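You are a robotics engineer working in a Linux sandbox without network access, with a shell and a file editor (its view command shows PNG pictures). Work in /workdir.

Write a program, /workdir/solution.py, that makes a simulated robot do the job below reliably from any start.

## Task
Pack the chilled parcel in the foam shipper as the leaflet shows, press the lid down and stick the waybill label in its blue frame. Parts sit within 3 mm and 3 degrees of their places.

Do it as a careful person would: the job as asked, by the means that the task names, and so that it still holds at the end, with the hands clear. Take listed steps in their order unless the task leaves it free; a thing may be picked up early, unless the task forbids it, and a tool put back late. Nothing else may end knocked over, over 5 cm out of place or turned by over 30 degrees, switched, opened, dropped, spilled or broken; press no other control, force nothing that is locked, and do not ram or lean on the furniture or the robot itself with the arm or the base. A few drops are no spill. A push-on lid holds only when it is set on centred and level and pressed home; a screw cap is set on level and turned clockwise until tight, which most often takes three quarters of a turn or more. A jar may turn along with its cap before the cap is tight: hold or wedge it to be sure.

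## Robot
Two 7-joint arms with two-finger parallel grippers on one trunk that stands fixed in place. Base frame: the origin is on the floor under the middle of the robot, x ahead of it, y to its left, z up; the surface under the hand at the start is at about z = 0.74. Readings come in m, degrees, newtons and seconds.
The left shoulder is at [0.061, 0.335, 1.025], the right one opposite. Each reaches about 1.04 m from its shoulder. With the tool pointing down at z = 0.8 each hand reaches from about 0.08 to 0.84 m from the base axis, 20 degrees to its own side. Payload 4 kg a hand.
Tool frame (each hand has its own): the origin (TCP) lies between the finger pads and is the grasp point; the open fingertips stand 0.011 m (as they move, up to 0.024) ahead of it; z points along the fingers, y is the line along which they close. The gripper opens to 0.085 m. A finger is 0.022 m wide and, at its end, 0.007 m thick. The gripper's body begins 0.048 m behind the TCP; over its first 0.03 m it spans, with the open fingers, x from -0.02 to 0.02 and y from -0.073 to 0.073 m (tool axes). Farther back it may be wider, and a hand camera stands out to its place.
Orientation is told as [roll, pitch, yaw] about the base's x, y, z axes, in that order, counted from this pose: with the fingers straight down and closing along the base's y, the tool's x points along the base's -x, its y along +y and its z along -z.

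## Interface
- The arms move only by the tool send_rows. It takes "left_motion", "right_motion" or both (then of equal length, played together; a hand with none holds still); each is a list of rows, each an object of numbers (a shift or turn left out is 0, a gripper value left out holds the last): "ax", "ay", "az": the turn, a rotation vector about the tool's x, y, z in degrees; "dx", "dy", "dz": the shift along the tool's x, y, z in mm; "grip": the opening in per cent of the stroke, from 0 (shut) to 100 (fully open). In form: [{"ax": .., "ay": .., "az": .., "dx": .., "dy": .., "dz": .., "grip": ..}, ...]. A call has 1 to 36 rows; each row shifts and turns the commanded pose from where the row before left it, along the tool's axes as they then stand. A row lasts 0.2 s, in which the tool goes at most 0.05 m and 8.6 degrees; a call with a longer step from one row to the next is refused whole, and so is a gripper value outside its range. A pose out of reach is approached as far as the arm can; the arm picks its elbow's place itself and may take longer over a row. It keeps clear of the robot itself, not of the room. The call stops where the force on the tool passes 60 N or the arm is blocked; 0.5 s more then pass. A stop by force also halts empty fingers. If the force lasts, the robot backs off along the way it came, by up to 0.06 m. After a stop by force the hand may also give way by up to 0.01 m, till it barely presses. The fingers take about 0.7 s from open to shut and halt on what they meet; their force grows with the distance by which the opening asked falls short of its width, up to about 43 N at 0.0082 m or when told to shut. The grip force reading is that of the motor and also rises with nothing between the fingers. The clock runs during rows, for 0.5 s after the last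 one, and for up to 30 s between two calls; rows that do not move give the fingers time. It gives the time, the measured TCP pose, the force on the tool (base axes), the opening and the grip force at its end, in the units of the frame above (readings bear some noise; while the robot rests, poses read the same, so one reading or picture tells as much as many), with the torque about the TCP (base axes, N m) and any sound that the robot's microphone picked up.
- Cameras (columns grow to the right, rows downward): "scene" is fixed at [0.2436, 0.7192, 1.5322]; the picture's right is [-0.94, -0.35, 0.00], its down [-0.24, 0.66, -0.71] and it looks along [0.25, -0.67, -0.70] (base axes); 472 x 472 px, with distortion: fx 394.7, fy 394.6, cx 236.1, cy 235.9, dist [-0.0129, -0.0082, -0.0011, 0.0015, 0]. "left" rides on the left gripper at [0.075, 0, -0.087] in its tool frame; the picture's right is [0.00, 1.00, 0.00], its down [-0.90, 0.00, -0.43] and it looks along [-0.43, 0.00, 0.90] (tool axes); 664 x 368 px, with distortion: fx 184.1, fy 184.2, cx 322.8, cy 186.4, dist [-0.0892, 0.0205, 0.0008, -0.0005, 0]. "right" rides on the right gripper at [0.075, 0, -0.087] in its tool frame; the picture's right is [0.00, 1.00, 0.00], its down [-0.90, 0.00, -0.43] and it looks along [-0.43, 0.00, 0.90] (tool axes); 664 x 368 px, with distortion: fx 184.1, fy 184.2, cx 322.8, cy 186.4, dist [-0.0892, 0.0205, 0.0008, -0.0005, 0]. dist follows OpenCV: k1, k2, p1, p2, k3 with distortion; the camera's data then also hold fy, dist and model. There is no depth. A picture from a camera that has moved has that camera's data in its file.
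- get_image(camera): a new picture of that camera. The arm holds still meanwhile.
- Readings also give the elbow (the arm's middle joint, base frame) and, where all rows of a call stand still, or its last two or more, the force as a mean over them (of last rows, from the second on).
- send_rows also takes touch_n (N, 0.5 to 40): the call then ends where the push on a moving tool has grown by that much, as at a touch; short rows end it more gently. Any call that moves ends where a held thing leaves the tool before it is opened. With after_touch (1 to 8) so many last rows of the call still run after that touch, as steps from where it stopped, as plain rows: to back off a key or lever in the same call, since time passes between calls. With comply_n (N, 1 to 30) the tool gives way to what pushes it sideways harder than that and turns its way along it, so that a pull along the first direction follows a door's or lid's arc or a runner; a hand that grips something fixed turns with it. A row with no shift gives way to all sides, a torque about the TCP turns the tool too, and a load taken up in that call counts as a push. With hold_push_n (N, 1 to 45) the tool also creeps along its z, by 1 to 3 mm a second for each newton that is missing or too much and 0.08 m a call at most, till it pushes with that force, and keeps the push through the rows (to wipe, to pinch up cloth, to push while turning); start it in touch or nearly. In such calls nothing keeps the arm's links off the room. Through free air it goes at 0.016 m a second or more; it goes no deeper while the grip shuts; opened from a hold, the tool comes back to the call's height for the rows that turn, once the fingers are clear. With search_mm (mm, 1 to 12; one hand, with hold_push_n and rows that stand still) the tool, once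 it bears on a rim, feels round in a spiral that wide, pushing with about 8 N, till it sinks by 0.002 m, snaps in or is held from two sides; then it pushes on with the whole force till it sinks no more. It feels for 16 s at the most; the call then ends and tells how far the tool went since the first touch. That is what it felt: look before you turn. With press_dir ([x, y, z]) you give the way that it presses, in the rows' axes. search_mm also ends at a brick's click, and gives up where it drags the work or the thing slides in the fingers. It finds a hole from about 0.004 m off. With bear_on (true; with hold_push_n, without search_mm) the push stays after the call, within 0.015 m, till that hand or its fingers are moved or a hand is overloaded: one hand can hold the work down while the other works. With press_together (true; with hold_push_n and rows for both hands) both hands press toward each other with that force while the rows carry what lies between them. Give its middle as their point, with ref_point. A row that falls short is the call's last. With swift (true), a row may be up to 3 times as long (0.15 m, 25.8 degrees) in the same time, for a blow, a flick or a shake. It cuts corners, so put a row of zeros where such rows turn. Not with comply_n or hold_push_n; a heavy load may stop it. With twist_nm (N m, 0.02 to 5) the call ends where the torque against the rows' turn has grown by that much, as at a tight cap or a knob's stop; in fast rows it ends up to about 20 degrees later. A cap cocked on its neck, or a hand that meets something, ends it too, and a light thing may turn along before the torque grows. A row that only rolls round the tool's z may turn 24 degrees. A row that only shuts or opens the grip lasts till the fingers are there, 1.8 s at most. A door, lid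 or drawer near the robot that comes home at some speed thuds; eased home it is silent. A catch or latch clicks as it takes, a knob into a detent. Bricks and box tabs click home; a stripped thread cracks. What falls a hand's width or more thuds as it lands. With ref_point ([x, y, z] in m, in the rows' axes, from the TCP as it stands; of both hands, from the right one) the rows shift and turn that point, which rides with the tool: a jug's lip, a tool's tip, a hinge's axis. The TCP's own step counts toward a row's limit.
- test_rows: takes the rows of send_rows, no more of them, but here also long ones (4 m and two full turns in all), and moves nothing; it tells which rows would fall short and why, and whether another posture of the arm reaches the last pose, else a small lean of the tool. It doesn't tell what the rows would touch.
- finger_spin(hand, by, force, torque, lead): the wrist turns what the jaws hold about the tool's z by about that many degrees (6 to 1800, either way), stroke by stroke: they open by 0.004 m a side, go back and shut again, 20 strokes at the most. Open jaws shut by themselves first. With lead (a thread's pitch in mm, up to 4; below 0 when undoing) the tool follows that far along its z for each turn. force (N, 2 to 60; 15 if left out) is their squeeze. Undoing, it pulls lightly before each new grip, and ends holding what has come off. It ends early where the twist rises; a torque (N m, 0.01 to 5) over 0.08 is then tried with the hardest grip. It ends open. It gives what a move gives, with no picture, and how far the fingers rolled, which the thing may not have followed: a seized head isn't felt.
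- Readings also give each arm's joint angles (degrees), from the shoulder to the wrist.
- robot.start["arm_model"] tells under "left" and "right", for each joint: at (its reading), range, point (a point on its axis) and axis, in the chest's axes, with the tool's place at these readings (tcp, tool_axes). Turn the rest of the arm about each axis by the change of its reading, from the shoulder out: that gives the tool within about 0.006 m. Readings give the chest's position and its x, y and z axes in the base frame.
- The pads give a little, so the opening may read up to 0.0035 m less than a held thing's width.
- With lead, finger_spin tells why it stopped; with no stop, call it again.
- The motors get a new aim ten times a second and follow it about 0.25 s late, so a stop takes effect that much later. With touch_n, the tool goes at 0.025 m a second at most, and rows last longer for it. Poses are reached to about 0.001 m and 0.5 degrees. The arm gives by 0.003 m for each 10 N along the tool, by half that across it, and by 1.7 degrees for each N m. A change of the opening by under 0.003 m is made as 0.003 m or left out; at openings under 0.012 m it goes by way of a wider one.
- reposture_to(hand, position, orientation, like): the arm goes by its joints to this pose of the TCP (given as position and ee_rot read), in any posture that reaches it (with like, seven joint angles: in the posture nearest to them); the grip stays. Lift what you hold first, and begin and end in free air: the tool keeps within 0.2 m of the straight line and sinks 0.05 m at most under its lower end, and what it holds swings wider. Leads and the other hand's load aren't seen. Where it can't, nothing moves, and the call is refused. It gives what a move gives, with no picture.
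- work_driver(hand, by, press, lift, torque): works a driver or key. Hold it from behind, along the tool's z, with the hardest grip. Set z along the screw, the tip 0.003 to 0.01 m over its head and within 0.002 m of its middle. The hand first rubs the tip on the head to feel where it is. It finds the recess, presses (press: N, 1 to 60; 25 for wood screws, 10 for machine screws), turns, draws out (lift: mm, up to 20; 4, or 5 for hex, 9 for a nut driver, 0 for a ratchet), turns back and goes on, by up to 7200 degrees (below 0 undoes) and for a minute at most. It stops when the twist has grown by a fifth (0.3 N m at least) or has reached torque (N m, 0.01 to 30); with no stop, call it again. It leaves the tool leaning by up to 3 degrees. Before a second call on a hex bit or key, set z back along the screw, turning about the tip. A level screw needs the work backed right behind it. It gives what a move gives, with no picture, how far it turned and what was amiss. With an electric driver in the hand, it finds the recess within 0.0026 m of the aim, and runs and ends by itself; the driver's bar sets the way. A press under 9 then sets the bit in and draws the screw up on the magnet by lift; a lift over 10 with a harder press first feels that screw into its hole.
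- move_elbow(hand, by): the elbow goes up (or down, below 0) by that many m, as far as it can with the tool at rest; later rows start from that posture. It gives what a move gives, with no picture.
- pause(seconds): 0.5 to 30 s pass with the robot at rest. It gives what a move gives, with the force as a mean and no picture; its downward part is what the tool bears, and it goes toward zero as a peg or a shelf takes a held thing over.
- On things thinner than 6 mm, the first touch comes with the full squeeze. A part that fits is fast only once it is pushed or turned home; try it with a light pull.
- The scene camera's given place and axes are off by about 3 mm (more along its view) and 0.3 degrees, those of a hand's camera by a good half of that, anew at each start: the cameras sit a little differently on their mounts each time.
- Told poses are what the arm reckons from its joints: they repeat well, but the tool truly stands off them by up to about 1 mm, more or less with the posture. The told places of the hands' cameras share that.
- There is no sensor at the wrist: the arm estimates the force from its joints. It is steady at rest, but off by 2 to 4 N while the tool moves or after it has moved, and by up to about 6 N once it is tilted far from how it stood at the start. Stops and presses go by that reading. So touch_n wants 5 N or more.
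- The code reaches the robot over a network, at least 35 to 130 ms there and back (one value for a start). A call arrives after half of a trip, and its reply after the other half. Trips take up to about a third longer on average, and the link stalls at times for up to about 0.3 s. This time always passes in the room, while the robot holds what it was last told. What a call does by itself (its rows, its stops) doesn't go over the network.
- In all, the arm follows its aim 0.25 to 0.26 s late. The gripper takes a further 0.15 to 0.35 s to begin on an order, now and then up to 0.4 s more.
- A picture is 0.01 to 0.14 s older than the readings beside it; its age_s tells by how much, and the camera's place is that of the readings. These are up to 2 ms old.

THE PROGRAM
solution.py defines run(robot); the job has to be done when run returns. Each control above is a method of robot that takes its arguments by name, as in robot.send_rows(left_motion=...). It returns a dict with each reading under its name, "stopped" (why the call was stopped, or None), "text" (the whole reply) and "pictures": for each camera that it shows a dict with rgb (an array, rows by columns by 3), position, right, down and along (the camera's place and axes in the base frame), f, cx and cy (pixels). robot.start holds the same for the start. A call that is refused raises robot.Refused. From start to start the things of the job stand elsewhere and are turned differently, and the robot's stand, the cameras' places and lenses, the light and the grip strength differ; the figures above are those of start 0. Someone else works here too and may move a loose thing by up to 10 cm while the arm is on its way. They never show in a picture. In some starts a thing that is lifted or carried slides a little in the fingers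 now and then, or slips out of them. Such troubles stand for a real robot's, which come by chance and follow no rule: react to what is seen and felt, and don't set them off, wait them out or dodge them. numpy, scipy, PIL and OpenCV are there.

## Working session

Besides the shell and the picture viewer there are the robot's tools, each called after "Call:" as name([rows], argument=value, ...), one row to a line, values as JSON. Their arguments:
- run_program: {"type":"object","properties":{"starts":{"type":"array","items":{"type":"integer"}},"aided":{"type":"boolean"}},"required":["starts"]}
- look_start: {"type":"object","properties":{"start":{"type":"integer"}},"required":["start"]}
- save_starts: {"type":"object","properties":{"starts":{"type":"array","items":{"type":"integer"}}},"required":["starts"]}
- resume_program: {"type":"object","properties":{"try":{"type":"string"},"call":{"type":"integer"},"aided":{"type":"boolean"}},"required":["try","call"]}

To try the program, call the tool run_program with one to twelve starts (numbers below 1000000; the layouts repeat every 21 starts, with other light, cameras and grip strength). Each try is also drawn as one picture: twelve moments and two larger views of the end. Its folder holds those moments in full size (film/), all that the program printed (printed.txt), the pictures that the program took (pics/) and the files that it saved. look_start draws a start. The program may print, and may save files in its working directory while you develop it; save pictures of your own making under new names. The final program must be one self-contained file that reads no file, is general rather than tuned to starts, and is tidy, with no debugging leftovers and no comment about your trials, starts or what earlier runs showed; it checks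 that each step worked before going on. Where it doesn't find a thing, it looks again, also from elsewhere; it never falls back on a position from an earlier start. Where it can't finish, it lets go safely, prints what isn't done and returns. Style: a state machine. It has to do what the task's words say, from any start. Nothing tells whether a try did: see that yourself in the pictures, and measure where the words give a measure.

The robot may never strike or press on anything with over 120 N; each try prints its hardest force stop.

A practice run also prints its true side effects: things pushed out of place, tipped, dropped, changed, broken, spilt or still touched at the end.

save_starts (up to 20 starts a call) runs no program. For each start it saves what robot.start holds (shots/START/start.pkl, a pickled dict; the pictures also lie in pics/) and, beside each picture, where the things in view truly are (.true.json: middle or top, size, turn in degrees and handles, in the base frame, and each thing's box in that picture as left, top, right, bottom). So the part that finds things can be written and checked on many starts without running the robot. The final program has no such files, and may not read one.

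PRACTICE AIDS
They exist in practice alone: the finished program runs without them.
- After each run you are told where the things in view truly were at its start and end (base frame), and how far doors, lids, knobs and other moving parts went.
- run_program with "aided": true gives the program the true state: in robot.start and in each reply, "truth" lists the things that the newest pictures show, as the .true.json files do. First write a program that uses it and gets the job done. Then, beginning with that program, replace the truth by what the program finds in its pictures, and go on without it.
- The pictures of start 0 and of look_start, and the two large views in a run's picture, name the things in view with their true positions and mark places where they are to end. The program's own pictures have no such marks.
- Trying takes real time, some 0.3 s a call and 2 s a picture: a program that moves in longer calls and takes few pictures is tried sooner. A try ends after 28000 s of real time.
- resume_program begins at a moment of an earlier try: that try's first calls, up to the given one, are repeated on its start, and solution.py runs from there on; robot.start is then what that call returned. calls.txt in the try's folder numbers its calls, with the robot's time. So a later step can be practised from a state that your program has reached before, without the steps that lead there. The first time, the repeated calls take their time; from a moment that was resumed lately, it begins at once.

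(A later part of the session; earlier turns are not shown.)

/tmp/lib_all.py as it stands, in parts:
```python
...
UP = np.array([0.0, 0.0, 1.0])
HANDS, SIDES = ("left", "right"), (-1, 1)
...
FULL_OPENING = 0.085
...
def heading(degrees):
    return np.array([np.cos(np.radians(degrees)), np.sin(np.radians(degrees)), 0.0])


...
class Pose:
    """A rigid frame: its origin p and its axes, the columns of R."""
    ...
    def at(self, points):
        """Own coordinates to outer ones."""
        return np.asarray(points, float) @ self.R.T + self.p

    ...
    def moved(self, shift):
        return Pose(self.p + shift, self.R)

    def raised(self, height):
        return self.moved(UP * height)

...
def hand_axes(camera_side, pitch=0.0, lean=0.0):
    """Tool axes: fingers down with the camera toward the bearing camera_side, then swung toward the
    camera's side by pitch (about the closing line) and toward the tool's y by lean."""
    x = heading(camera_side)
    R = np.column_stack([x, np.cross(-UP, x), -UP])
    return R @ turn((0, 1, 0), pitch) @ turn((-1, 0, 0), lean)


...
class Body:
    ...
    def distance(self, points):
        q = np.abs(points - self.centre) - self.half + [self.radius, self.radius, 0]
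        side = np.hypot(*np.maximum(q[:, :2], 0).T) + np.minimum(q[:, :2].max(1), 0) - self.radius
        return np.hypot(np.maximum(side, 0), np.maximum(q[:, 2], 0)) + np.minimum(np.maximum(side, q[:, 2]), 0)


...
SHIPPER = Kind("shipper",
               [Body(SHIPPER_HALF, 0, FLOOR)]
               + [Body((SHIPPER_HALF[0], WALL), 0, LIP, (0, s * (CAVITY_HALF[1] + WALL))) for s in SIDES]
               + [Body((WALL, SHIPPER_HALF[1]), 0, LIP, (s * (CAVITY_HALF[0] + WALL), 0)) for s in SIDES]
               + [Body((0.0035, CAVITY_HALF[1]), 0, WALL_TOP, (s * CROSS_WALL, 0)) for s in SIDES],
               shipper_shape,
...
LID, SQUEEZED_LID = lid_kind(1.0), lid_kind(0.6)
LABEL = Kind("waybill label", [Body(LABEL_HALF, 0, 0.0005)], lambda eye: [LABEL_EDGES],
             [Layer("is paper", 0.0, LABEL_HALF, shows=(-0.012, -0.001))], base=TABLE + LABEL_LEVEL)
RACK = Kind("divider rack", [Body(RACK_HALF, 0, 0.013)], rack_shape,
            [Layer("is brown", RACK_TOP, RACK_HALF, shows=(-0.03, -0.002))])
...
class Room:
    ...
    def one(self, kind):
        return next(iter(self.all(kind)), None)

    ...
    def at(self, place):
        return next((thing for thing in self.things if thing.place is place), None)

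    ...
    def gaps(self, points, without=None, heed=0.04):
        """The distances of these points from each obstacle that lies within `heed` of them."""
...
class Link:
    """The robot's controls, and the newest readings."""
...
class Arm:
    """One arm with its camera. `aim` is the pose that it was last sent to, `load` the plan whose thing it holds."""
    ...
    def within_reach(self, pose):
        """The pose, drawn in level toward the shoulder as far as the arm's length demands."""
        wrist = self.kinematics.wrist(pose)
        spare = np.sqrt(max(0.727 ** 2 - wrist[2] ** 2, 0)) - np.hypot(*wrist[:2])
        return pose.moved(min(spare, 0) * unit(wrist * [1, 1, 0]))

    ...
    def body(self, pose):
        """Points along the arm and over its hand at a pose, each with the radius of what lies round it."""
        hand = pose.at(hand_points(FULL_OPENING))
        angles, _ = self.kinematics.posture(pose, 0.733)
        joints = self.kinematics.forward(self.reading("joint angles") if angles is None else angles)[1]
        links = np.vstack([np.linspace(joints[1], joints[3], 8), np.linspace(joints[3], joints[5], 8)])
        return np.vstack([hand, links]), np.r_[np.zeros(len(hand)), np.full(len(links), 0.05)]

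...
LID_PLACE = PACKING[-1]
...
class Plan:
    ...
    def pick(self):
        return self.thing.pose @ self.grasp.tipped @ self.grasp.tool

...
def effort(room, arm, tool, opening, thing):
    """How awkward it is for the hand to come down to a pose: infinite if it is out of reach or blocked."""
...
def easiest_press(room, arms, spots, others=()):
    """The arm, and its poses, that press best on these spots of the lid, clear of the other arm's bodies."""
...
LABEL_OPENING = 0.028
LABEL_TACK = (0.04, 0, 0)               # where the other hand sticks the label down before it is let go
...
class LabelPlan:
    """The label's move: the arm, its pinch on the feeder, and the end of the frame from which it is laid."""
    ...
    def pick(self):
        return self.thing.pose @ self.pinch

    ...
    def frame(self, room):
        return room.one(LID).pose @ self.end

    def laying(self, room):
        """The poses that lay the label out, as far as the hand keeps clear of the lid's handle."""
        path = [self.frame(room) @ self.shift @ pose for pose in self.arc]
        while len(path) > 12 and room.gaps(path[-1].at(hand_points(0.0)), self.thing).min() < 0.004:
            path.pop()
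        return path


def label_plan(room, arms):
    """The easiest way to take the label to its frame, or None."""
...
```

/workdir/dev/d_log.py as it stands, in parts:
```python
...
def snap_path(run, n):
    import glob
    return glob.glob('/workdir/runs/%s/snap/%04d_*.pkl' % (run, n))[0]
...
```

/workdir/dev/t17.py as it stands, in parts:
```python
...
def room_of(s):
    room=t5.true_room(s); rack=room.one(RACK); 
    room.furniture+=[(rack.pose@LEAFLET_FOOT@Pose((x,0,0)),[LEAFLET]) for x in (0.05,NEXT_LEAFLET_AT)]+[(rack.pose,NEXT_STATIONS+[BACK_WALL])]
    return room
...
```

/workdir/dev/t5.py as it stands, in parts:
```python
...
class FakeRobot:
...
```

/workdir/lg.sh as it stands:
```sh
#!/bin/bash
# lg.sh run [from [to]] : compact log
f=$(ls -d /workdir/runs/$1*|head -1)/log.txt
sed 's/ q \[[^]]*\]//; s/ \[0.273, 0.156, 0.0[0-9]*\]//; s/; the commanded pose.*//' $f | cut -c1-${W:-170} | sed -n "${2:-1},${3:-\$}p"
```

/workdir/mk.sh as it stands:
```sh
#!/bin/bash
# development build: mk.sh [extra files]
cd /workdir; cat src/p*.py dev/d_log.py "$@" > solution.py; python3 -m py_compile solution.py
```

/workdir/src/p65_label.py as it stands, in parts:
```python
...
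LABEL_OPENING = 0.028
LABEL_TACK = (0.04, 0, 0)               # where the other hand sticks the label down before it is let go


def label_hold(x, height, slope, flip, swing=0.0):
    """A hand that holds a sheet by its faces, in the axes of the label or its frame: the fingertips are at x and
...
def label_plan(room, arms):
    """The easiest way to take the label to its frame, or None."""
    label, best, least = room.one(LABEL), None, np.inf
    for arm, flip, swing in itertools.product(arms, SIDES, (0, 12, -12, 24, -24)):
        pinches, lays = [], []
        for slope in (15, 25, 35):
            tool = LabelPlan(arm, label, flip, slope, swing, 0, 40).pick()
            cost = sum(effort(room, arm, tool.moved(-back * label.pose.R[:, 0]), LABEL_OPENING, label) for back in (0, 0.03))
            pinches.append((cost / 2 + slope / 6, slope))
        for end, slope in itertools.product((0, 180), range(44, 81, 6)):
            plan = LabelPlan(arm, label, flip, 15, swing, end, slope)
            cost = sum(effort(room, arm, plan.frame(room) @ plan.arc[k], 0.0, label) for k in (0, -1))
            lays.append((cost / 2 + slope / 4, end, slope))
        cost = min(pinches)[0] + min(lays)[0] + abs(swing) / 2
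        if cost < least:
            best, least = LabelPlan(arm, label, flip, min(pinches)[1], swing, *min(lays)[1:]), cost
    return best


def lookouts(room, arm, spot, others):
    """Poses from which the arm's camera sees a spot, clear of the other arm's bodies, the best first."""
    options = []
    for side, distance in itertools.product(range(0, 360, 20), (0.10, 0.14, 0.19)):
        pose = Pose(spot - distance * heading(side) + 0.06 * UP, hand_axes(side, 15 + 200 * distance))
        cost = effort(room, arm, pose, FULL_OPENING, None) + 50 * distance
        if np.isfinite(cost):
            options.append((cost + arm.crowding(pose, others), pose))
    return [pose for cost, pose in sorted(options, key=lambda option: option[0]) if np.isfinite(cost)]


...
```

```bash
cd /workdir/dev && cat > t19.py <<'EOF'
from t17 import *
for s in (8,9):
    link=Link(t5.FakeRobot(s)); arms=[Arm(link,h) for h in HANDS]; room=room_of(s); sh=room.one(SHIPPER)
    room.things=[t for t in room.things if t.kind in (SHIPPER,LID,LABEL,RACK)]
    lid=room.one(LID); lid.pose=sh.pose@LID_PLACE.pose; lid.place=LID_PLACE
    plan=label_plan(room,arms); w=arms[0]; path=plan.laying(room); bodies=[plan.arm.body(p) for p in path[::4]]; spot=plan.frame(room).at(LABEL_TACK)
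    print(s,w.kinematics.limits.tolist())
    for side in range(0,360,20):
        o=[]
        for d,h,pitch in ((0.1,0.06,35),(0.14,0.06,43),(0.19,0.06,53),(0.1,0.1,30),(0.12,0.08,20),(0.15,0.1,35),(0.05,0.08,20)):
            pose=Pose(spot-d*heading(side)+h*UP,hand_axes(side,pitch)); pts,r=w.body(pose)
            gap=min((spatial.distance.cdist(pts,o_)-r[:,None]-t).min() for o_,t in bodies)
            o.append('%5.1f/%4.0f'%(effort(room,w,pose,FULL_OPENING,None),gap*1000))
        print(side,*o)
    label=room.one(LABEL)
    for arm,flip,end in itertools.product(arms,SIDES,(0,180)):
        print(arm.hand,flip,end,[round(sum(effort(room,arm,(p:=LabelPlan(arm,label,flip,15,sw,end,sl)).frame(room)@p.arc[k],0.0,label) for k in (0,-1))/2,1) for sw in (0,-24,24) for sl in (44,56,68,80)], [round(effort(room,arm,LabelPlan(arm,label,flip,sl,sw,0,40).pick(),LABEL_OPENING,label),1) for sw in (0,-24,24) for sl in (15,35)])
EOF
python3 t19.py
```

```text
8 [[-175.0, 175.0], [-126.0, 126.0], [-175.0, 175.0], [2.0, 145.0], [-175.0, 175.0], [-117.0, 117.0], [-175.0, 175.0]]
0   inf/  22   inf/  23   inf/  36   inf/   4   inf/  15   inf/  13   2.3/   3
20   inf/ -43   inf/ -36   inf/ -33   inf/ -47   7.4/ -48   inf/ -43   3.3/ -44
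40   inf/ -72   inf/ -29   inf/ -25   inf/ -63   9.5/ -89   inf/ -44   4.4/ -71
60   inf/  13   inf/  12   inf/  46   inf/ -16   inf/ -11   inf/  -5   inf/ -86
80   inf/  38   inf/  73   inf/  87   inf/   9   inf/  20   inf/  43   inf/ -15
100   inf/  51   inf/  87   inf/  87   inf/  39   inf/  37   inf/  87   inf/   4
120   inf/  47   inf/  78   inf/  87   inf/  28   inf/  26   inf/  63   inf/   4
140   inf/  17   inf/  49   inf/  87   inf/   7   inf/  14   inf/  39   inf/   4
160   inf/   4   inf/  10   inf/  43   inf/   6   inf/   7   inf/   7   inf/ -16
180   inf/   2   inf/   1   inf/  12   inf/  -6   inf/ -19   inf/  -7   inf/ -87
200   7.6/ -81   inf/ -19   inf/   5   inf/ -74   4.2/ -78   inf/ -33   2.2/ -84
220   1.0/ -26   0.9/   2   1.1/   1   0.9/ -30   0.7/ -40   0.7/ -23   1.4/ -40
240   0.6/   2   0.8/   3   1.2/  16   0.4/   2   0.2/   2   0.5/   4   0.9/   2
260   0.3/   1   0.7/   4   1.6/  29   0.2/   8   0.1/   4   0.3/   4   0.7/   1
280   0.4/  16   1.6/  31   inf/  85   0.1/   4   0.0/  11   0.1/  18   0.6/   6
300   1.2/  31   inf/  63   inf/  87   0.1/  34   0.0/  24   0.5/  50   0.8/   3
320   inf/  48   inf/  98   inf/  87   0.6/  41   0.3/  38   inf/  86   1.0/   5
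340   inf/  45   inf/  91   inf/ 120   inf/  41   4.0/  38   inf/  72   1.6/   6
left -1 0 [np.float64(7.6), np.float64(5.8), np.float64(5.5), np.float64(6.0), np.float64(inf), np.float64(inf), np.float64(inf), np.float64(4.8), np.float64(4.8), np.float64(5.6), np.float64(5.7), np.float64(4.8)] [np.float64(inf), np.float64(17.2), np.float64(inf), np.float64(16.5), np.float64(inf), np.float64(inf)]
left -1 180 [np.float64(inf), np.float64(1.8), np.float64(1.7), np.float64(1.6), np.float64(inf), np.float64(inf), np.float64(1.6), np.float64(1.5), np.float64(inf), np.float64(inf), np.float64(3.7), np.float64(2.2)] [np.float64(inf), np.float64(17.2), np.float64(inf), np.float64(16.5), np.float64(inf), np.float64(inf)]
left 1 0 [np.float64(3.8), np.float64(2.0), np.float64(1.6), np.float64(1.5), np.float64(inf), np.float64(inf), np.float64(inf), np.float64(2.5), np.float64(1.2), np.float64(1.1), np.float64(1.2), np.float64(1.3)] [np.float64(inf), np.float64(18.9), np.float64(inf), np.float64(16.4), np.float64(inf), np.float64(inf)]
left 1 180 [np.float64(inf), np.float64(5.3), np.float64(6.0), np.float64(6.7), np.float64(inf), np.float64(inf), np.float64(5.6), np.float64(4.7), np.float64(inf), np.float64(inf), np.float64(6.5), np.float64(5.1)] [np.float64(inf), np.float64(18.9), np.float64(inf), np.float64(16.4), np.float64(inf), np.float64(inf)]
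right -1 0 [inf, np.float64(1.0), np.float64(0.2), np.float64(0.2), np.float64(inf), np.float64(0.4), np.float64(0.1), np.float64(0.1), np.float64(inf), np.float64(1.0), np.float64(0.4), np.float64(0.5)] [inf, np.float64(0.5), inf, np.float64(1.8), np.float64(2.8), np.float64(0.8)]
right -1 180 [inf, np.float64(inf), np.float64(inf), np.float64(0.6), np.float64(inf), np.float64(inf), np.float64(inf), np.float64(1.4), np.float64(inf), np.float64(inf), np.float64(inf), np.float64(0.2)] [inf, np.float64(0.5), inf, np.float64(1.8), np.float64(2.8), np.float64(0.8)]
right 1 0 [inf, np.float64(1.2), np.float64(0.5), np.float64(0.5), np.float64(inf), np.float64(1.1), np.float64(0.8), np.float64(0.9), np.float64(inf), np.float64(0.7), np.float64(0.2), np.float64(0.2)] [inf, np.float64(1.2), inf, np.float64(1.8), np.float64(3.2), np.float64(1.2)]
right 1 180 [inf, np.float64(inf), np.float64(inf), np.float64(0.3), np.float64(inf), np.float64(inf), np.float64(inf), np.float64(0.1), np.float64(inf), np.float64(inf), np.float64(inf), np.float64(0.6)] [inf, np.float64(1.2), inf, np.float64(1.8), np.float64(3.2), np.float64(1.2)]
9 [[-175.0, 175.0], [-126.0, 126.0], [-175.0, 175.0], [2.0, 145.0], [-175.0, 175.0], [-117.0, 117.0], [-175.0, 175.0]]
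0   inf/  45   inf/ 101   inf/ 171   inf/  45   inf/  38   inf/ 103   0.4/   4
20   inf/  45   inf/ 100   inf/ 104   inf/  42   inf/  38   inf/  96   0.7/   5
40   inf/   3   inf/ -10   inf/ -18   1.6/  11   1.4/  20   inf/   2   1.2/   9
60   2.2/ -78   6.5/ -86   inf/ -33   2.0/ -62   2.0/ -54   3.1/ -64   1.7/ -12
80   3.8/ -83   inf/   4   inf/  15   3.7/ -72   2.8/ -73   inf/ -29   2.4/ -53
100   inf/  11   inf/  39   inf/  79   inf/ -31   4.5/ -75   inf/   7   3.3/ -71
120   inf/  15   inf/  47   inf/  81   inf/ -13   inf/ -78   inf/  16   5.0/ -81
140   inf/   2   inf/  11   inf/  41   inf/ -16   inf/ -80   inf/  -9   3.7/ -91
160   inf/ -18   inf/   1   inf/  11   inf/ -34   4.0/ -90   inf/ -20   2.5/ -78
180   3.6/ -82   inf/ -21   inf/   9   3.4/ -80   1.9/ -85   inf/ -41   1.7/ -63
200   1.5/ -21   2.5/   2   inf/   3   1.4/ -25   1.3/ -35   2.3/ -18   1.1/ -28
220   1.1/   2   1.4/   1   1.6/  18   1.0/   2   0.8/   3   1.2/   5   0.7/   1
240   0.9/   3   1.2/   6   1.5/  31   0.7/   7   0.5/   5   0.9/   4   0.3/   1
260   0.6/  18   1.1/  33   1.7/  87   0.4/   5   0.2/  14   0.7/  20   0.1/   5
280   1.7/  33   inf/  65   inf/  81   0.3/  36   0.1/  25   1.2/  52   0.0/   3
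300   inf/  48   inf/  81   inf/  81   1.6/  41   0.7/  38   inf/  81   0.0/   5
320   inf/  45   inf/  81   inf/  81   1.9/  41   0.8/  38   inf/  81   0.0/   6
340   inf/  46   inf/  81   inf/  81   inf/  41   inf/  38   inf/  98   0.2/   7
left -1 0 [np.float64(inf), np.float64(inf), np.float64(0.1), np.float64(0.0), np.float64(inf), np.float64(1.8), np.float64(0.1), np.float64(0.0), np.float64(inf), np.float64(0.1), np.float64(0.0), np.float64(0.0)] [np.float64(10.2), np.float64(11.1), np.float64(9.5), np.float64(8.2), np.float64(inf), np.float64(inf)]
left -1 180 [inf, np.float64(2.1), np.float64(1.6), np.float64(1.7), inf, inf, np.float64(1.1), np.float64(1.0), np.float64(2.2), np.float64(2.1), np.float64(2.4), np.float64(2.9)] [np.float64(10.2), np.float64(11.1), np.float64(9.5), np.float64(8.2), np.float64(inf), np.float64(inf)]
left 1 0 [np.float64(inf), np.float64(inf), np.float64(3.4), np.float64(2.6), np.float64(inf), np.float64(3.4), np.float64(1.8), np.float64(1.3), np.float64(inf), np.float64(2.5), np.float64(3.2), np.float64(3.7)] [np.float64(9.6), np.float64(12.6), np.float64(8.3), np.float64(8.1), np.float64(inf), np.float64(inf)]
left 1 180 [inf, np.float64(0.6), np.float64(0.0), np.float64(0.0), inf, inf, np.float64(0.3), np.float64(0.1), np.float64(0.2), np.float64(0.1), np.float64(0.0), np.float64(0.0)] [np.float64(9.6), np.float64(12.6), np.float64(8.3), np.float64(8.1), np.float64(inf), np.float64(inf)]
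right -1 0 [np.float64(inf), np.float64(inf), np.float64(2.9), np.float64(2.1), np.float64(inf), np.float64(3.9), np.float64(3.6), np.float64(3.6), np.float64(inf), np.float64(2.0), np.float64(1.3), np.float64(1.0)] [np.float64(1.1), np.float64(0.3), np.float64(2.0), np.float64(0.9), np.float64(2.4), np.float64(0.9)]
right -1 180 [inf, np.float64(1.3), np.float64(0.1), np.float64(0.0), np.float64(0.4), np.float64(0.1), np.float64(0.0), np.float64(0.0), inf, inf, np.float64(0.5), np.float64(0.1)] [np.float64(1.1), np.float64(0.3), np.float64(2.0), np.float64(0.9), np.float64(2.4), np.float64(0.9)]
right 1 0 [np.float64(inf), np.float64(inf), np.float64(0.1), np.float64(0.0), np.float64(inf), np.float64(1.4), np.float64(0.1), np.float64(0.0), np.float64(inf), np.float64(1.2), np.float64(0.1), np.float64(0.1)] [np.float64(1.4), np.float64(0.7), np.float64(2.2), np.float64(1.8), np.float64(2.2), np.float64(0.9)]
right 1 180 [inf, np.float64(2.7), np.float64(1.3), np.float64(1.4), np.float64(2.4), np.float64(1.9), np.float64(2.1), np.float64(2.5), inf, inf, np.float64(1.0), np.float64(0.8)] [np.float64(1.4), np.float64(0.7), np.float64(2.2), np.float64(1.8), np.float64(2.2), np.float64(0.9)]
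```

```bash
cd /workdir && python3 - <<'EOF'
def sub(path, old, new, count=1):
    s = open(path).read()
    assert old in s, (path, old)
    open(path, 'w').write(s.replace(old, new, count))
sub('src/p65_label.py', '''    for side, distance in itertools.product(range(0, 360, 20), (0.10, 0.14, 0.19)):
        pose = Pose(spot - distance * heading(side) + 0.06 * UP, hand_axes(side, 15 + 200 * distance))
        cost = effort(room, arm, pose, FULL_OPENING, None) + 50 * distance
''', '''    for side, (distance, height, pitch) in itertools.product(range(0, 360, 15), STANCES):
        pose = Pose(spot - distance * heading(side) + height * UP, hand_axes(side, pitch))
        cost = effort(room, arm, pose, FULL_OPENING, None) + 50 * (distance + height)
''')
sub('src/p65_label.py', '''sticks the label down before it is let go
''', '''sticks the label down before it is let go
# How a hand may stand to watch the label: its distance, height and pitch.
STANCES = ((0.10, 0.06, 35), (0.14, 0.06, 43), (0.19, 0.06, 53), (0.15, 0.10, 35), (0.12, 0.08, 20), (0.16, 0.07, 25))
''')
EOF
cd dev && cat > t20.py <<'EOF'
from t17 import *
rng=np.random.default_rng(0)
for s in range(20):
    o=[]
    for k in range(5):
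        link=Link(t5.FakeRobot(s)); arms=[Arm(link,h) for h in HANDS]; room=room_of(s); sh=room.one(SHIPPER)
        room.things=[t for t in room.things if t.kind in (SHIPPER,LID,LABEL,RACK)]
        if k:
            while 1:
                p=sh.pose.moved(heading(rng.uniform(0,360))*rng.uniform(0.04,0.1))
                if room.gaps(p.at(SHIPPER.corners)+0.005*UP,sh,0.003)[2:].min(initial=1)>0.002 and p.at(SHIPPER.corners)[:,0].min()>0.24: sh.pose=p; break
        lid=room.one(LID); lid.pose=sh.pose@LID_PLACE.pose; lid.place=LID_PLACE
        plan=label_plan(room,arms)
        if not plan: o.append('NOPLAN'); continue
        w=[a for a in arms if a is not plan.arm][0]
        plan.arm.aim=plan.arm.within_reach(plan.pick().moved(-0.03*plan.thing.pose.R[:,0]).raised(0.19)); w.aim=w.rest
        path=plan.laying(room); F=plan.frame(room)
        posts=lookouts(room,w,F.at(LABEL_TACK),[plan.arm.body(p) for p in [plan.arm.aim]+path[::4]])
        if posts: w.aim=posts[0]
        h,pads=easiest_press(room,[w],[F.at(LABEL_TACK)],[plan.arm.body(path[-1])])
        o.append('%s%s/%d/%s'%(plan.arm.hand[0],sh.pose.p[:2].round(2).tolist(),len(posts),'T' if h else '---'))
    print(s,*o)
EOF
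python3 t20.py
```

```text
0 r[0.57, -0.09]/53/T r[0.53, -0.14]/56/T r[0.61, -0.08]/51/T NOPLAN r[0.51, -0.15]/53/T
1 r[0.44, -0.02]/24/T r[0.46, -0.06]/29/T r[0.47, -0.05]/27/T r[0.43, -0.07]/19/T r[0.49, -0.07]/25/T
2 r[0.56, 0.03]/55/T r[0.54, 0.09]/53/T r[0.61, 0.03]/55/T r[0.52, -0.04]/55/T r[0.51, -0.02]/55/T
3 r[0.48, 0.08]/25/T r[0.58, 0.08]/17/T r[0.45, 0.0]/25/T r[0.46, 0.02]/26/T r[0.43, 0.07]/27/T
4 r[0.56, 0.03]/55/T r[0.46, 0.04]/47/T r[0.61, 0.01]/54/T r[0.5, 0.01]/55/T r[0.51, -0.0]/55/T
5 r[0.54, -0.03]/53/T r[0.47, 0.03]/46/T r[0.55, -0.08]/54/T r[0.57, -0.06]/50/T r[0.51, 0.02]/51/T
6 r[0.62, -0.15]/54/T r[0.54, -0.13]/56/T r[0.62, -0.11]/54/T r[0.58, -0.12]/55/T r[0.68, -0.11]/51/T
7 r[0.54, -0.13]/56/T r[0.51, -0.05]/55/T r[0.51, -0.09]/54/T r[0.47, -0.2]/53/T r[0.45, -0.09]/51/T
8 r[0.4, -0.18]/6/--- r[0.46, -0.2]/11/--- r[0.4, -0.24]/6/--- r[0.46, -0.12]/23/T r[0.48, -0.22]/11/---
9 r[0.4, -0.0]/10/T r[0.49, 0.01]/23/T r[0.49, -0.01]/23/T r[0.46, 0.08]/26/T r[0.47, -0.06]/24/T
10 r[0.42, -0.08]/25/T r[0.45, -0.17]/15/T r[0.41, -0.01]/27/T r[0.5, -0.06]/28/T r[0.39, -0.1]/11/T
11 r[0.58, -0.06]/55/T r[0.57, -0.1]/55/T r[0.58, -0.13]/55/T r[0.62, -0.07]/55/T r[0.6, -0.09]/54/T
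12 r[0.5, 0.02]/17/T r[0.47, 0.08]/21/T r[0.58, 0.01]/11/--- r[0.5, 0.08]/18/T r[0.54, -0.01]/20/T
13 r[0.58, -0.07]/52/T r[0.52, -0.1]/54/T r[0.61, -0.14]/52/T r[0.56, -0.0]/53/T r[0.61, -0.14]/52/T
14 r[0.5, -0.1]/53/T r[0.57, -0.12]/53/T r[0.43, -0.13]/46/T r[0.53, -0.14]/55/T r[0.43, -0.05]/46/T
15 r[0.58, 0.02]/53/T r[0.67, 0.05]/51/T r[0.51, 0.07]/51/T r[0.65, 0.03]/52/T r[0.57, 0.1]/54/T
16 r[0.58, -0.13]/53/T r[0.62, -0.15]/53/T r[0.61, -0.16]/52/T r[0.53, -0.09]/56/T r[0.48, -0.12]/54/T
17 r[0.56, 0.04]/56/T r[0.57, -0.02]/55/T r[0.55, 0.13]/52/T r[0.61, -0.01]/54/T r[0.5, 0.12]/48/T
18 r[0.48, -0.04]/30/T r[0.46, 0.01]/28/T r[0.54, -0.1]/27/T r[0.43, -0.12]/12/T r[0.55, -0.08]/26/T
19 r[0.63, -0.02]/52/T r[0.66, -0.06]/49/T r[0.62, -0.07]/48/T r[0.55, 0.04]/55/T r[0.56, -0.05]/55/T
```

```bash
cd /workdir && sed -i 's/itertools.product(arms, SIDES, (0, 12, -12, 24, -24))/itertools.product(arms, SIDES, (0, 12, -12, 24, -24, 36, -36))/; s/for slope in (15, 25, 35):/for slope in (15, 25, 35, 45):/; s|pinches.append((cost / 2 + slope / 6, slope))|pinches.append((cost / 2 + (slope / 15) ** 2, slope))|' src/p65_label.py && ls runs/025_start27/snap | tail -5; cat dev/x17.py | head -8; cat > dev/x18.py <<'EOF'
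RESUME = (snap_path('025_start27', 538), 'choose')
EOF
./mk.sh dev/x18.py; cd dev; python3 t17.py | cut -c1-90 | head -9
```

```text
0538_choose.pkl
0541_pinch_label.pkl
0548_lay_label.pkl
0568_choose.pkl
0617_choose.pkl
RESUME=(snap_path('009_start3',257),'choose')
MOST_SETBACKS=1
def STOP_AT(job,name): return name=='press_lid'
def handle(job,op):
    room=job.room; lid=room.one(LID); arm=job.arms[0]
    gs=[(effort(room,arm,lid.pose@g.tool,0.085,lid)+g.cost+arm.aim.angle_to(lid.pose@g.tool)/90,lid.pose@g.tool) for g in GRASPS[LID]]
    g=min(gs,key=lambda x:x[0])[1]
    arm.travel(g.raised(0.04),room,opening=FULL_OPENING); arm.line(g,0.01); arm.settle(g); arm.grip(op); arm.follow([arm.aim]*2); return arm,arm.aim
0 right lab [ 0.73 -0.32] sh [ 0.57 -0.09] pinch 35 lay 44 dir 89 n17 posts 53 ([0.18, 0.0
1 right lab [ 0.72 -0.23] sh [ 0.44 -0.02] pinch 15 lay 50 dir -1 n17 posts 24 ([0.11, 0.1
2 right lab [ 0.74 -0.23] sh [0.56 0.03] pinch 15 lay 44 dir 93 n17 posts 55 ([0.18, -0.01
3 right lab [ 0.72 -0.24] sh [0.48 0.08] pinch 15 lay 44 dir 4 n17 posts 25 ([0.12, 0.12],
4 right lab [ 0.74 -0.22] sh [0.56 0.03] pinch 15 lay 44 dir 90 n17 posts 55 ([0.18, -0.0]
5 right lab [ 0.71 -0.32] sh [ 0.54 -0.03] pinch 15 lay 44 dir 85 n17 posts 53 ([0.18, 0.0
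6 right lab [ 0.78 -0.37] sh [ 0.62 -0.15] pinch 15 lay 44 dir 93 n17 posts 54 ([0.18, 0.0
7 right lab [ 0.78 -0.39] sh [ 0.54 -0.13] pinch 15 lay 44 dir 91 n17 posts 56 ([0.18, -0.
8 right lab [ 0.7  -0.43] sh [ 0.4  -0.18] pinch 25 lay 56 dir -155 n17 posts 6 ([0.05, -0
```

Call:
resume_program(try="025_start27", call=538, aided=true)

```text
start 27: the program ran to its end; ended at 818 s after 97 calls; force stops 0; side effects: none; picture: runs/032_start27/film.png
truly, at the start (base frame, m): foam shipper middle [0.619, -0.153, 0.771], turned -87.0 degrees; long divider middle [0.813, -0.12, 0.767], turned -90.0 degrees; short divider middle [0.775, -0.12, 0.767], turned -90.0 degrees; short divider middle [0.737, -0.12, 0.767], turned -90.0 degrees; chilli sauce bottle middle [0.399, -0.287, 0.779], turned 169.0 degrees; honey bottle middle [0.464, -0.171, 0.779], turned -19.0 degrees; chilli sauce bottle middle [0.658, -0.412, 0.779], turned 99.0 degrees; chilli sauce bottle middle [0.543, -0.43, 0.779], turned -73.0 degrees; honey bottle middle [0.828, -0.491, 0.779], turned -152.0 degrees; chilli sauce bottle middle [0.361, -0.427, 0.779], turned -17.0 degrees; ice brick middle [0.866, 0.241, 0.774], turned -117.0 degrees; ice brick middle [0.67, 0.292, 0.774], turned -37.0 degrees; ice brick middle [0.742, 0.261, 0.774], turned -73.0 degrees; ice brick middle [0.472, 0.24, 0.774], turned 10.0 degrees; foam lid middle [0.675, 0.131, 0.777], turned 0.0 degrees; waybill label middle [0.778, -0.365, 0.815], turned -84.0 degrees
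truly, at the end (base frame, m): foam shipper middle [0.621, -0.154, 0.771], turned -87.0 degrees; long divider middle [0.621, -0.155, 0.777], turned -87.0 degrees; short divider middle [0.619, -0.124, 0.777], turned -177.0 degrees; short divider middle [0.623, -0.185, 0.777], turned -177.0 degrees; chilli sauce bottle middle [0.655, -0.214, 0.794], turned -158.0 degrees; honey bottle middle [0.651, -0.153, 0.794], turned -43.0 degrees; chilli sauce bottle middle [0.594, -0.217, 0.794], turned 103.0 degrees; chilli sauce bottle middle [0.65, -0.092, 0.794], turned -11.0 degrees; honey bottle middle [0.591, -0.155, 0.794], turned -120.0 degrees; chilli sauce bottle middle [0.588, -0.094, 0.794], turned -12.0 degrees; ice brick middle [0.583, -0.047, 0.789], turned -87.0 degrees; ice brick middle [0.647, -0.045, 0.789], turned -87.0 degrees; ice brick middle [0.596, -0.262, 0.789], turned -87.0 degrees; ice brick middle [0.657, -0.259, 0.789], turned -87.0 degrees; foam lid middle [0.746, -0.369, 0.81], turned -174.0 degrees; waybill label middle [0.767, -0.367, 0.829], turned -84.0 degrees
lay_label: the label isn't seen in the frame
inspect_lid: the lid isn't seated
approach: the lid isn't where it was
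inspect_lid: the lid isn't seated
Not done: a lid isn't in its place; a waybill label isn't in its place; the lid isn't pressed down; the waybill label isn't pressed down
```

```bash
cd /workdir && W=200 ./lg.sh 032 | head -90
```

```text
== choose #538 t688.7 
== sight_label #538 t688.7 
  #540 t691.0 send_ r n8 [0.6875, -0.3748, 0.8737] F [-1.3, -0.4, 0.0] w 0.0851 0.1 
  #541 pic right | label-lid [218.6, 146.2, -16.0] yaw -87.0 tilt 0 z [0.815, 0.816] lid tilt 0 | lid true-believed [-0.1, -0.3, 0.0]
== pinch_label #541 t691.0 
  #543 t698.0 send_ r n25 [0.677, -0.3751, 0.8203] F [-2.6, 0.4, 1.0] w 0.0285 0.0 
  #544 t699.9 send_ r n7 [0.7065, -0.3717, 0.8202] F [-0.9, 0.4, -1.3] w 0.0285 0.1 
  #545 t700.9 send_ r n2 [0.7074, -0.3724, 0.8213] F [-0.8, 0.3, -0.6] w 0.0285 0.2 
  #546 t702.3 send_ r n1 [0.7083, -0.3726, 0.8275] F [-1.8, -0.2, 7.7] w 0.0003 37.1 
  #547 t704.4 send_ r n8 [0.7077, -0.3721, 0.8517] F [-2.5, -0.5, -1.9] w 0.0003 36.7 
  #548 t707.4 send_ r n12 [0.6778, -0.3756, 1.0115] F [-1.9, -2.0, -0.9] w 0.0003 37.6 
  #549 pic right | label-lid [-221.6, -105.0, 145.0] yaw -87.0 tilt 37 z [0.942, 1.009] lid tilt 0 | lid true-believed [-0.1, -0.3, 0.0]
== post_watcher #549 t707.4 
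  #551 t711.7 send_ l n16 [0.5832, 0.0209, 0.9091] F [-1.5, -1.2, 3.4] w 0.0851 0.1 
  #552 pic left | label-lid [-220.6, -106.0, 145.0] yaw -87.0 tilt 36 z [0.943, 1.009] lid tilt 0 | lid true-believed [-0.1, -0.3, 0.0]
     fit[sight_shipper] share 0.78 n312 shift [-0.2, 2.1, 0.0] turn 0.1
== lay_label #552 t711.7 
  #554 t715.8 send_ r n17 [0.6208, -0.1386, 0.9999] F [-0.6, -1.0, -0.4] w 0.0003 37.1 
  #555 t720.0 send_ r n18 [0.6245, -0.208, 0.8846] F [-2.2, 2.1, 5.7] w 0.0003 37.7 
  #556 pic left | label-lid [10.0, -0.5, 34.0] yaw 0.0 tilt 0 z [0.85, 0.88] lid tilt 0 | lid true-believed [0.1, -2.4, 0.0]
     fit[sight_shipper] share 0.71 n289 shift [-0.3, -0.7, 0.0] turn 0.1
  #557 t724.0 send_ r n17 [0.6204, -0.1388, 1.0008] F [-0.4, 0.3, -0.4] w 0.0003 36.9 
!! setback the label isn't seen in the frame
== recover #557 t724.0 
  #558 t725.2 send_ r n3 [0.6208, -0.1383, 1.0215] F [-1.5, -1.9, -3.1] w 0.0003 36.9 
  #559 t726.2 send_ l n2 [0.5833, 0.0211, 0.9091] F [-1.7, -1.6, 2.3] w 0.0851 0.0 
== inspect_lid #559 t726.2 
  #561 t729.0 send_ r n11 [0.4195, -0.4491, 1.0195] F [0.6, 1.0, 0.9] w 0.0003 37.4 
  #563 t731.8 send_ l n7 [0.5924, -0.1063, 0.9496] F [0.9, 0.0, 1.9] w 0.0851 0.1 
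  #564 pic left | label-lid [13.9, -1.7, 75.0] yaw 0.0 tilt 83 z [0.925, 1.012] lid tilt 48 | lid true-believed [-201.9, -294.4, 62.0]
     fit[inspect_lid] share 0.12 n266 shift [5.7, -5.3, -1.5] turn 4.4
  #566 t733.6 send_ l n5 [0.6127, -0.0317, 0.9993] F [0.4, -1.0, 0.8] w 0.0851 0.1 
  #567 pic left | label-lid [16.9, -1.9, 74.0] yaw 0.0 tilt 83 z [0.925, 1.012] lid tilt 44 | lid true-believed [-201.9, -296.4, 63.0]
  #569 t736.9 send_ l n13 [0.5011, -0.1608, 0.9994] F [-0.4, -0.1, 1.5] w 0.0851 0.0 
  #570 pic left | label-lid [16.9, -1.9, 75.0] yaw 0.0 tilt 84 z [0.925, 1.012] lid tilt 45 | lid true-believed [-201.9, -297.4, 62.0]
!! setback the lid isn't seated
== recover #570 t736.9 
  #571 t739.2 send_ l n2 [0.5015, -0.1605, 0.9995] F [-0.6, -0.4, 1.7] w 0.0851 0.1 
  #572 t740.1 send_ r n2 [0.4194, -0.4493, 1.0194] F [0.8, 0.8, 0.2] w 0.0003 37.2 
== choose #572 t740.1 
== survey #572 t740.1 
  #574 t744.0 send_ l n16 [0.4714, 0.4902, 1.0299] F [-1.8, 0.4, 0.2] w 0.0851 0.0 
  #575 pic left
  #577 t746.1 send_ l n7 [0.4716, 0.2501, 1.0296] F [-0.9, -1.0, 0.3] w 0.0851 0.0 
  #578 pic left
  #580 t749.4 send_ l n13 [0.491, 0.1104, 1.0302] F [-1.6, 0.5, 1.1] w 0.0851 0.2 
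  #581 pic left
== take_stock #581 t749.4 
== choose #581 t749.4 
== approach #581 t749.4 lid left pitch 19 lean 0 depth 17 cost 3
  #583 t753.9 send_ l n10 [0.8134, 0.089, 0.8577] F [1.5, -0.2, 1.9] w 0.0851 0.0 
  #584 pic left | true-believed base [-499.2, -532.2, 116.0] yaw -88.8 tilt 48 | shipper [0.1, -2.4] 0.0
!! setback the lid isn't where it was
== recover #584 t753.9 
  #585 t755.2 send_ l n2 [0.813, 0.0882, 0.8683] F [0.5, -0.5, 3.2] w 0.0851 0.1 
  #586 t756.2 send_ r n2 [0.4197, -0.4489, 1.0192] F [-0.7, 0.6, -0.6] w 0.0003 37.4 
== seek #586 t756.2 
== inspect_lid #586 t756.2 
  #588 t757.8 send_ l n4 [0.7212, 0.1361, 0.9496] F [-0.7, -1.1, 0.5] w 0.0851 0.1 
  #589 pic left | label-lid [-0.7, -14.0, 75.0] yaw 0.0 tilt 83 z [0.925, 1.012] lid tilt 48 | lid true-believed [-499.2, -532.2, 116.0]
     fit[inspect_lid] share 0.08 n130 shift [0.6, 0.7, -4.1] turn 1.8
  #591 t760.1 send_ l n8 [0.7495, 0.0621, 0.9999] F [0.4, 1.0, 1.2] w 0.0851 0.0 
  #592 pic left | label-lid [-0.7, -15.0, 75.0] yaw 0.0 tilt 84 z [0.925, 1.012] lid tilt 48 | lid true-believed [-499.2, -533.2, 116.0]
  #594 t763.5 send_ l n13 [0.7874, 0.1956, 0.9998] F [-0.8, -0.8, 0.8] w 0.0851 0.1 
  #595 pic left | label-lid [-0.7, -14.0, 75.0] yaw 0.0 tilt 84 z [0.925, 1.012] lid tilt 48 | lid true-believed [-499.2, -532.2, 116.0]
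!! setback the lid isn't seated
== recover #595 t763.5 
  #596 t766.0 send_ l n2 [0.7874, 0.1956, 1.0] F [-1.6, -0.8, 0.9] w 0.0851 0.0 
  #597 t767.0 send_ r n2 [0.4197, -0.449, 1.0192] F [-0.1, 0.6, 0.7] w 0.0003 37.0 
== choose #597 t767.0 
== survey #597 t767.0 
  #599 t769.2 send_ l n8 [0.6012, 0.3504, 1.0298] F [-0.3, -1.3, 0.2] w 0.0851 0.0 
  #600 pic left
  #602 t771.5 send_ l n7 [0.6011, 0.1102, 1.0297] F [-1.0, -0.1, 0.3] w 0.0851 0.2 
  #603 pic left
  #605 t774.8 send_ l n13 [0.6117, -0.0248, 1.0296] F [-0.9, -0.4, -0.2] w 0.0851 0.1 
  #606 pic left
== take_stock #606 t774.8 
== choose #606 t774.8 
== survey #606 t774.8 
  #608 t780.0 send_ l n13 [0.562, 0.4202, 1.0304] F [0.0, -0.7, 0.3] w 0.0851 0.1 
  #609 pic left
  #611 t782.2 send_ l n7 [0.5612, 0.1801, 1.0299] F [-0.3, -1.2, -0.1] w 0.0851 0.1 
  #612 pic left
  #614 t785.5 send_ l n13 [0.5808, 0.04, 1.0299] F [-1.9, 0.4, 0.7] w 0.0851 0.0 
  #615 pic left
== take_stock #615 t785.5 
== choose #615 t785.5 
== survey #615 t785.5 
  #617 t790.7 send_ l n13 [0.4716, 0.4912, 1.0298] F [0.7, -1.2, 0.2] w 0.0851 0.1 
```

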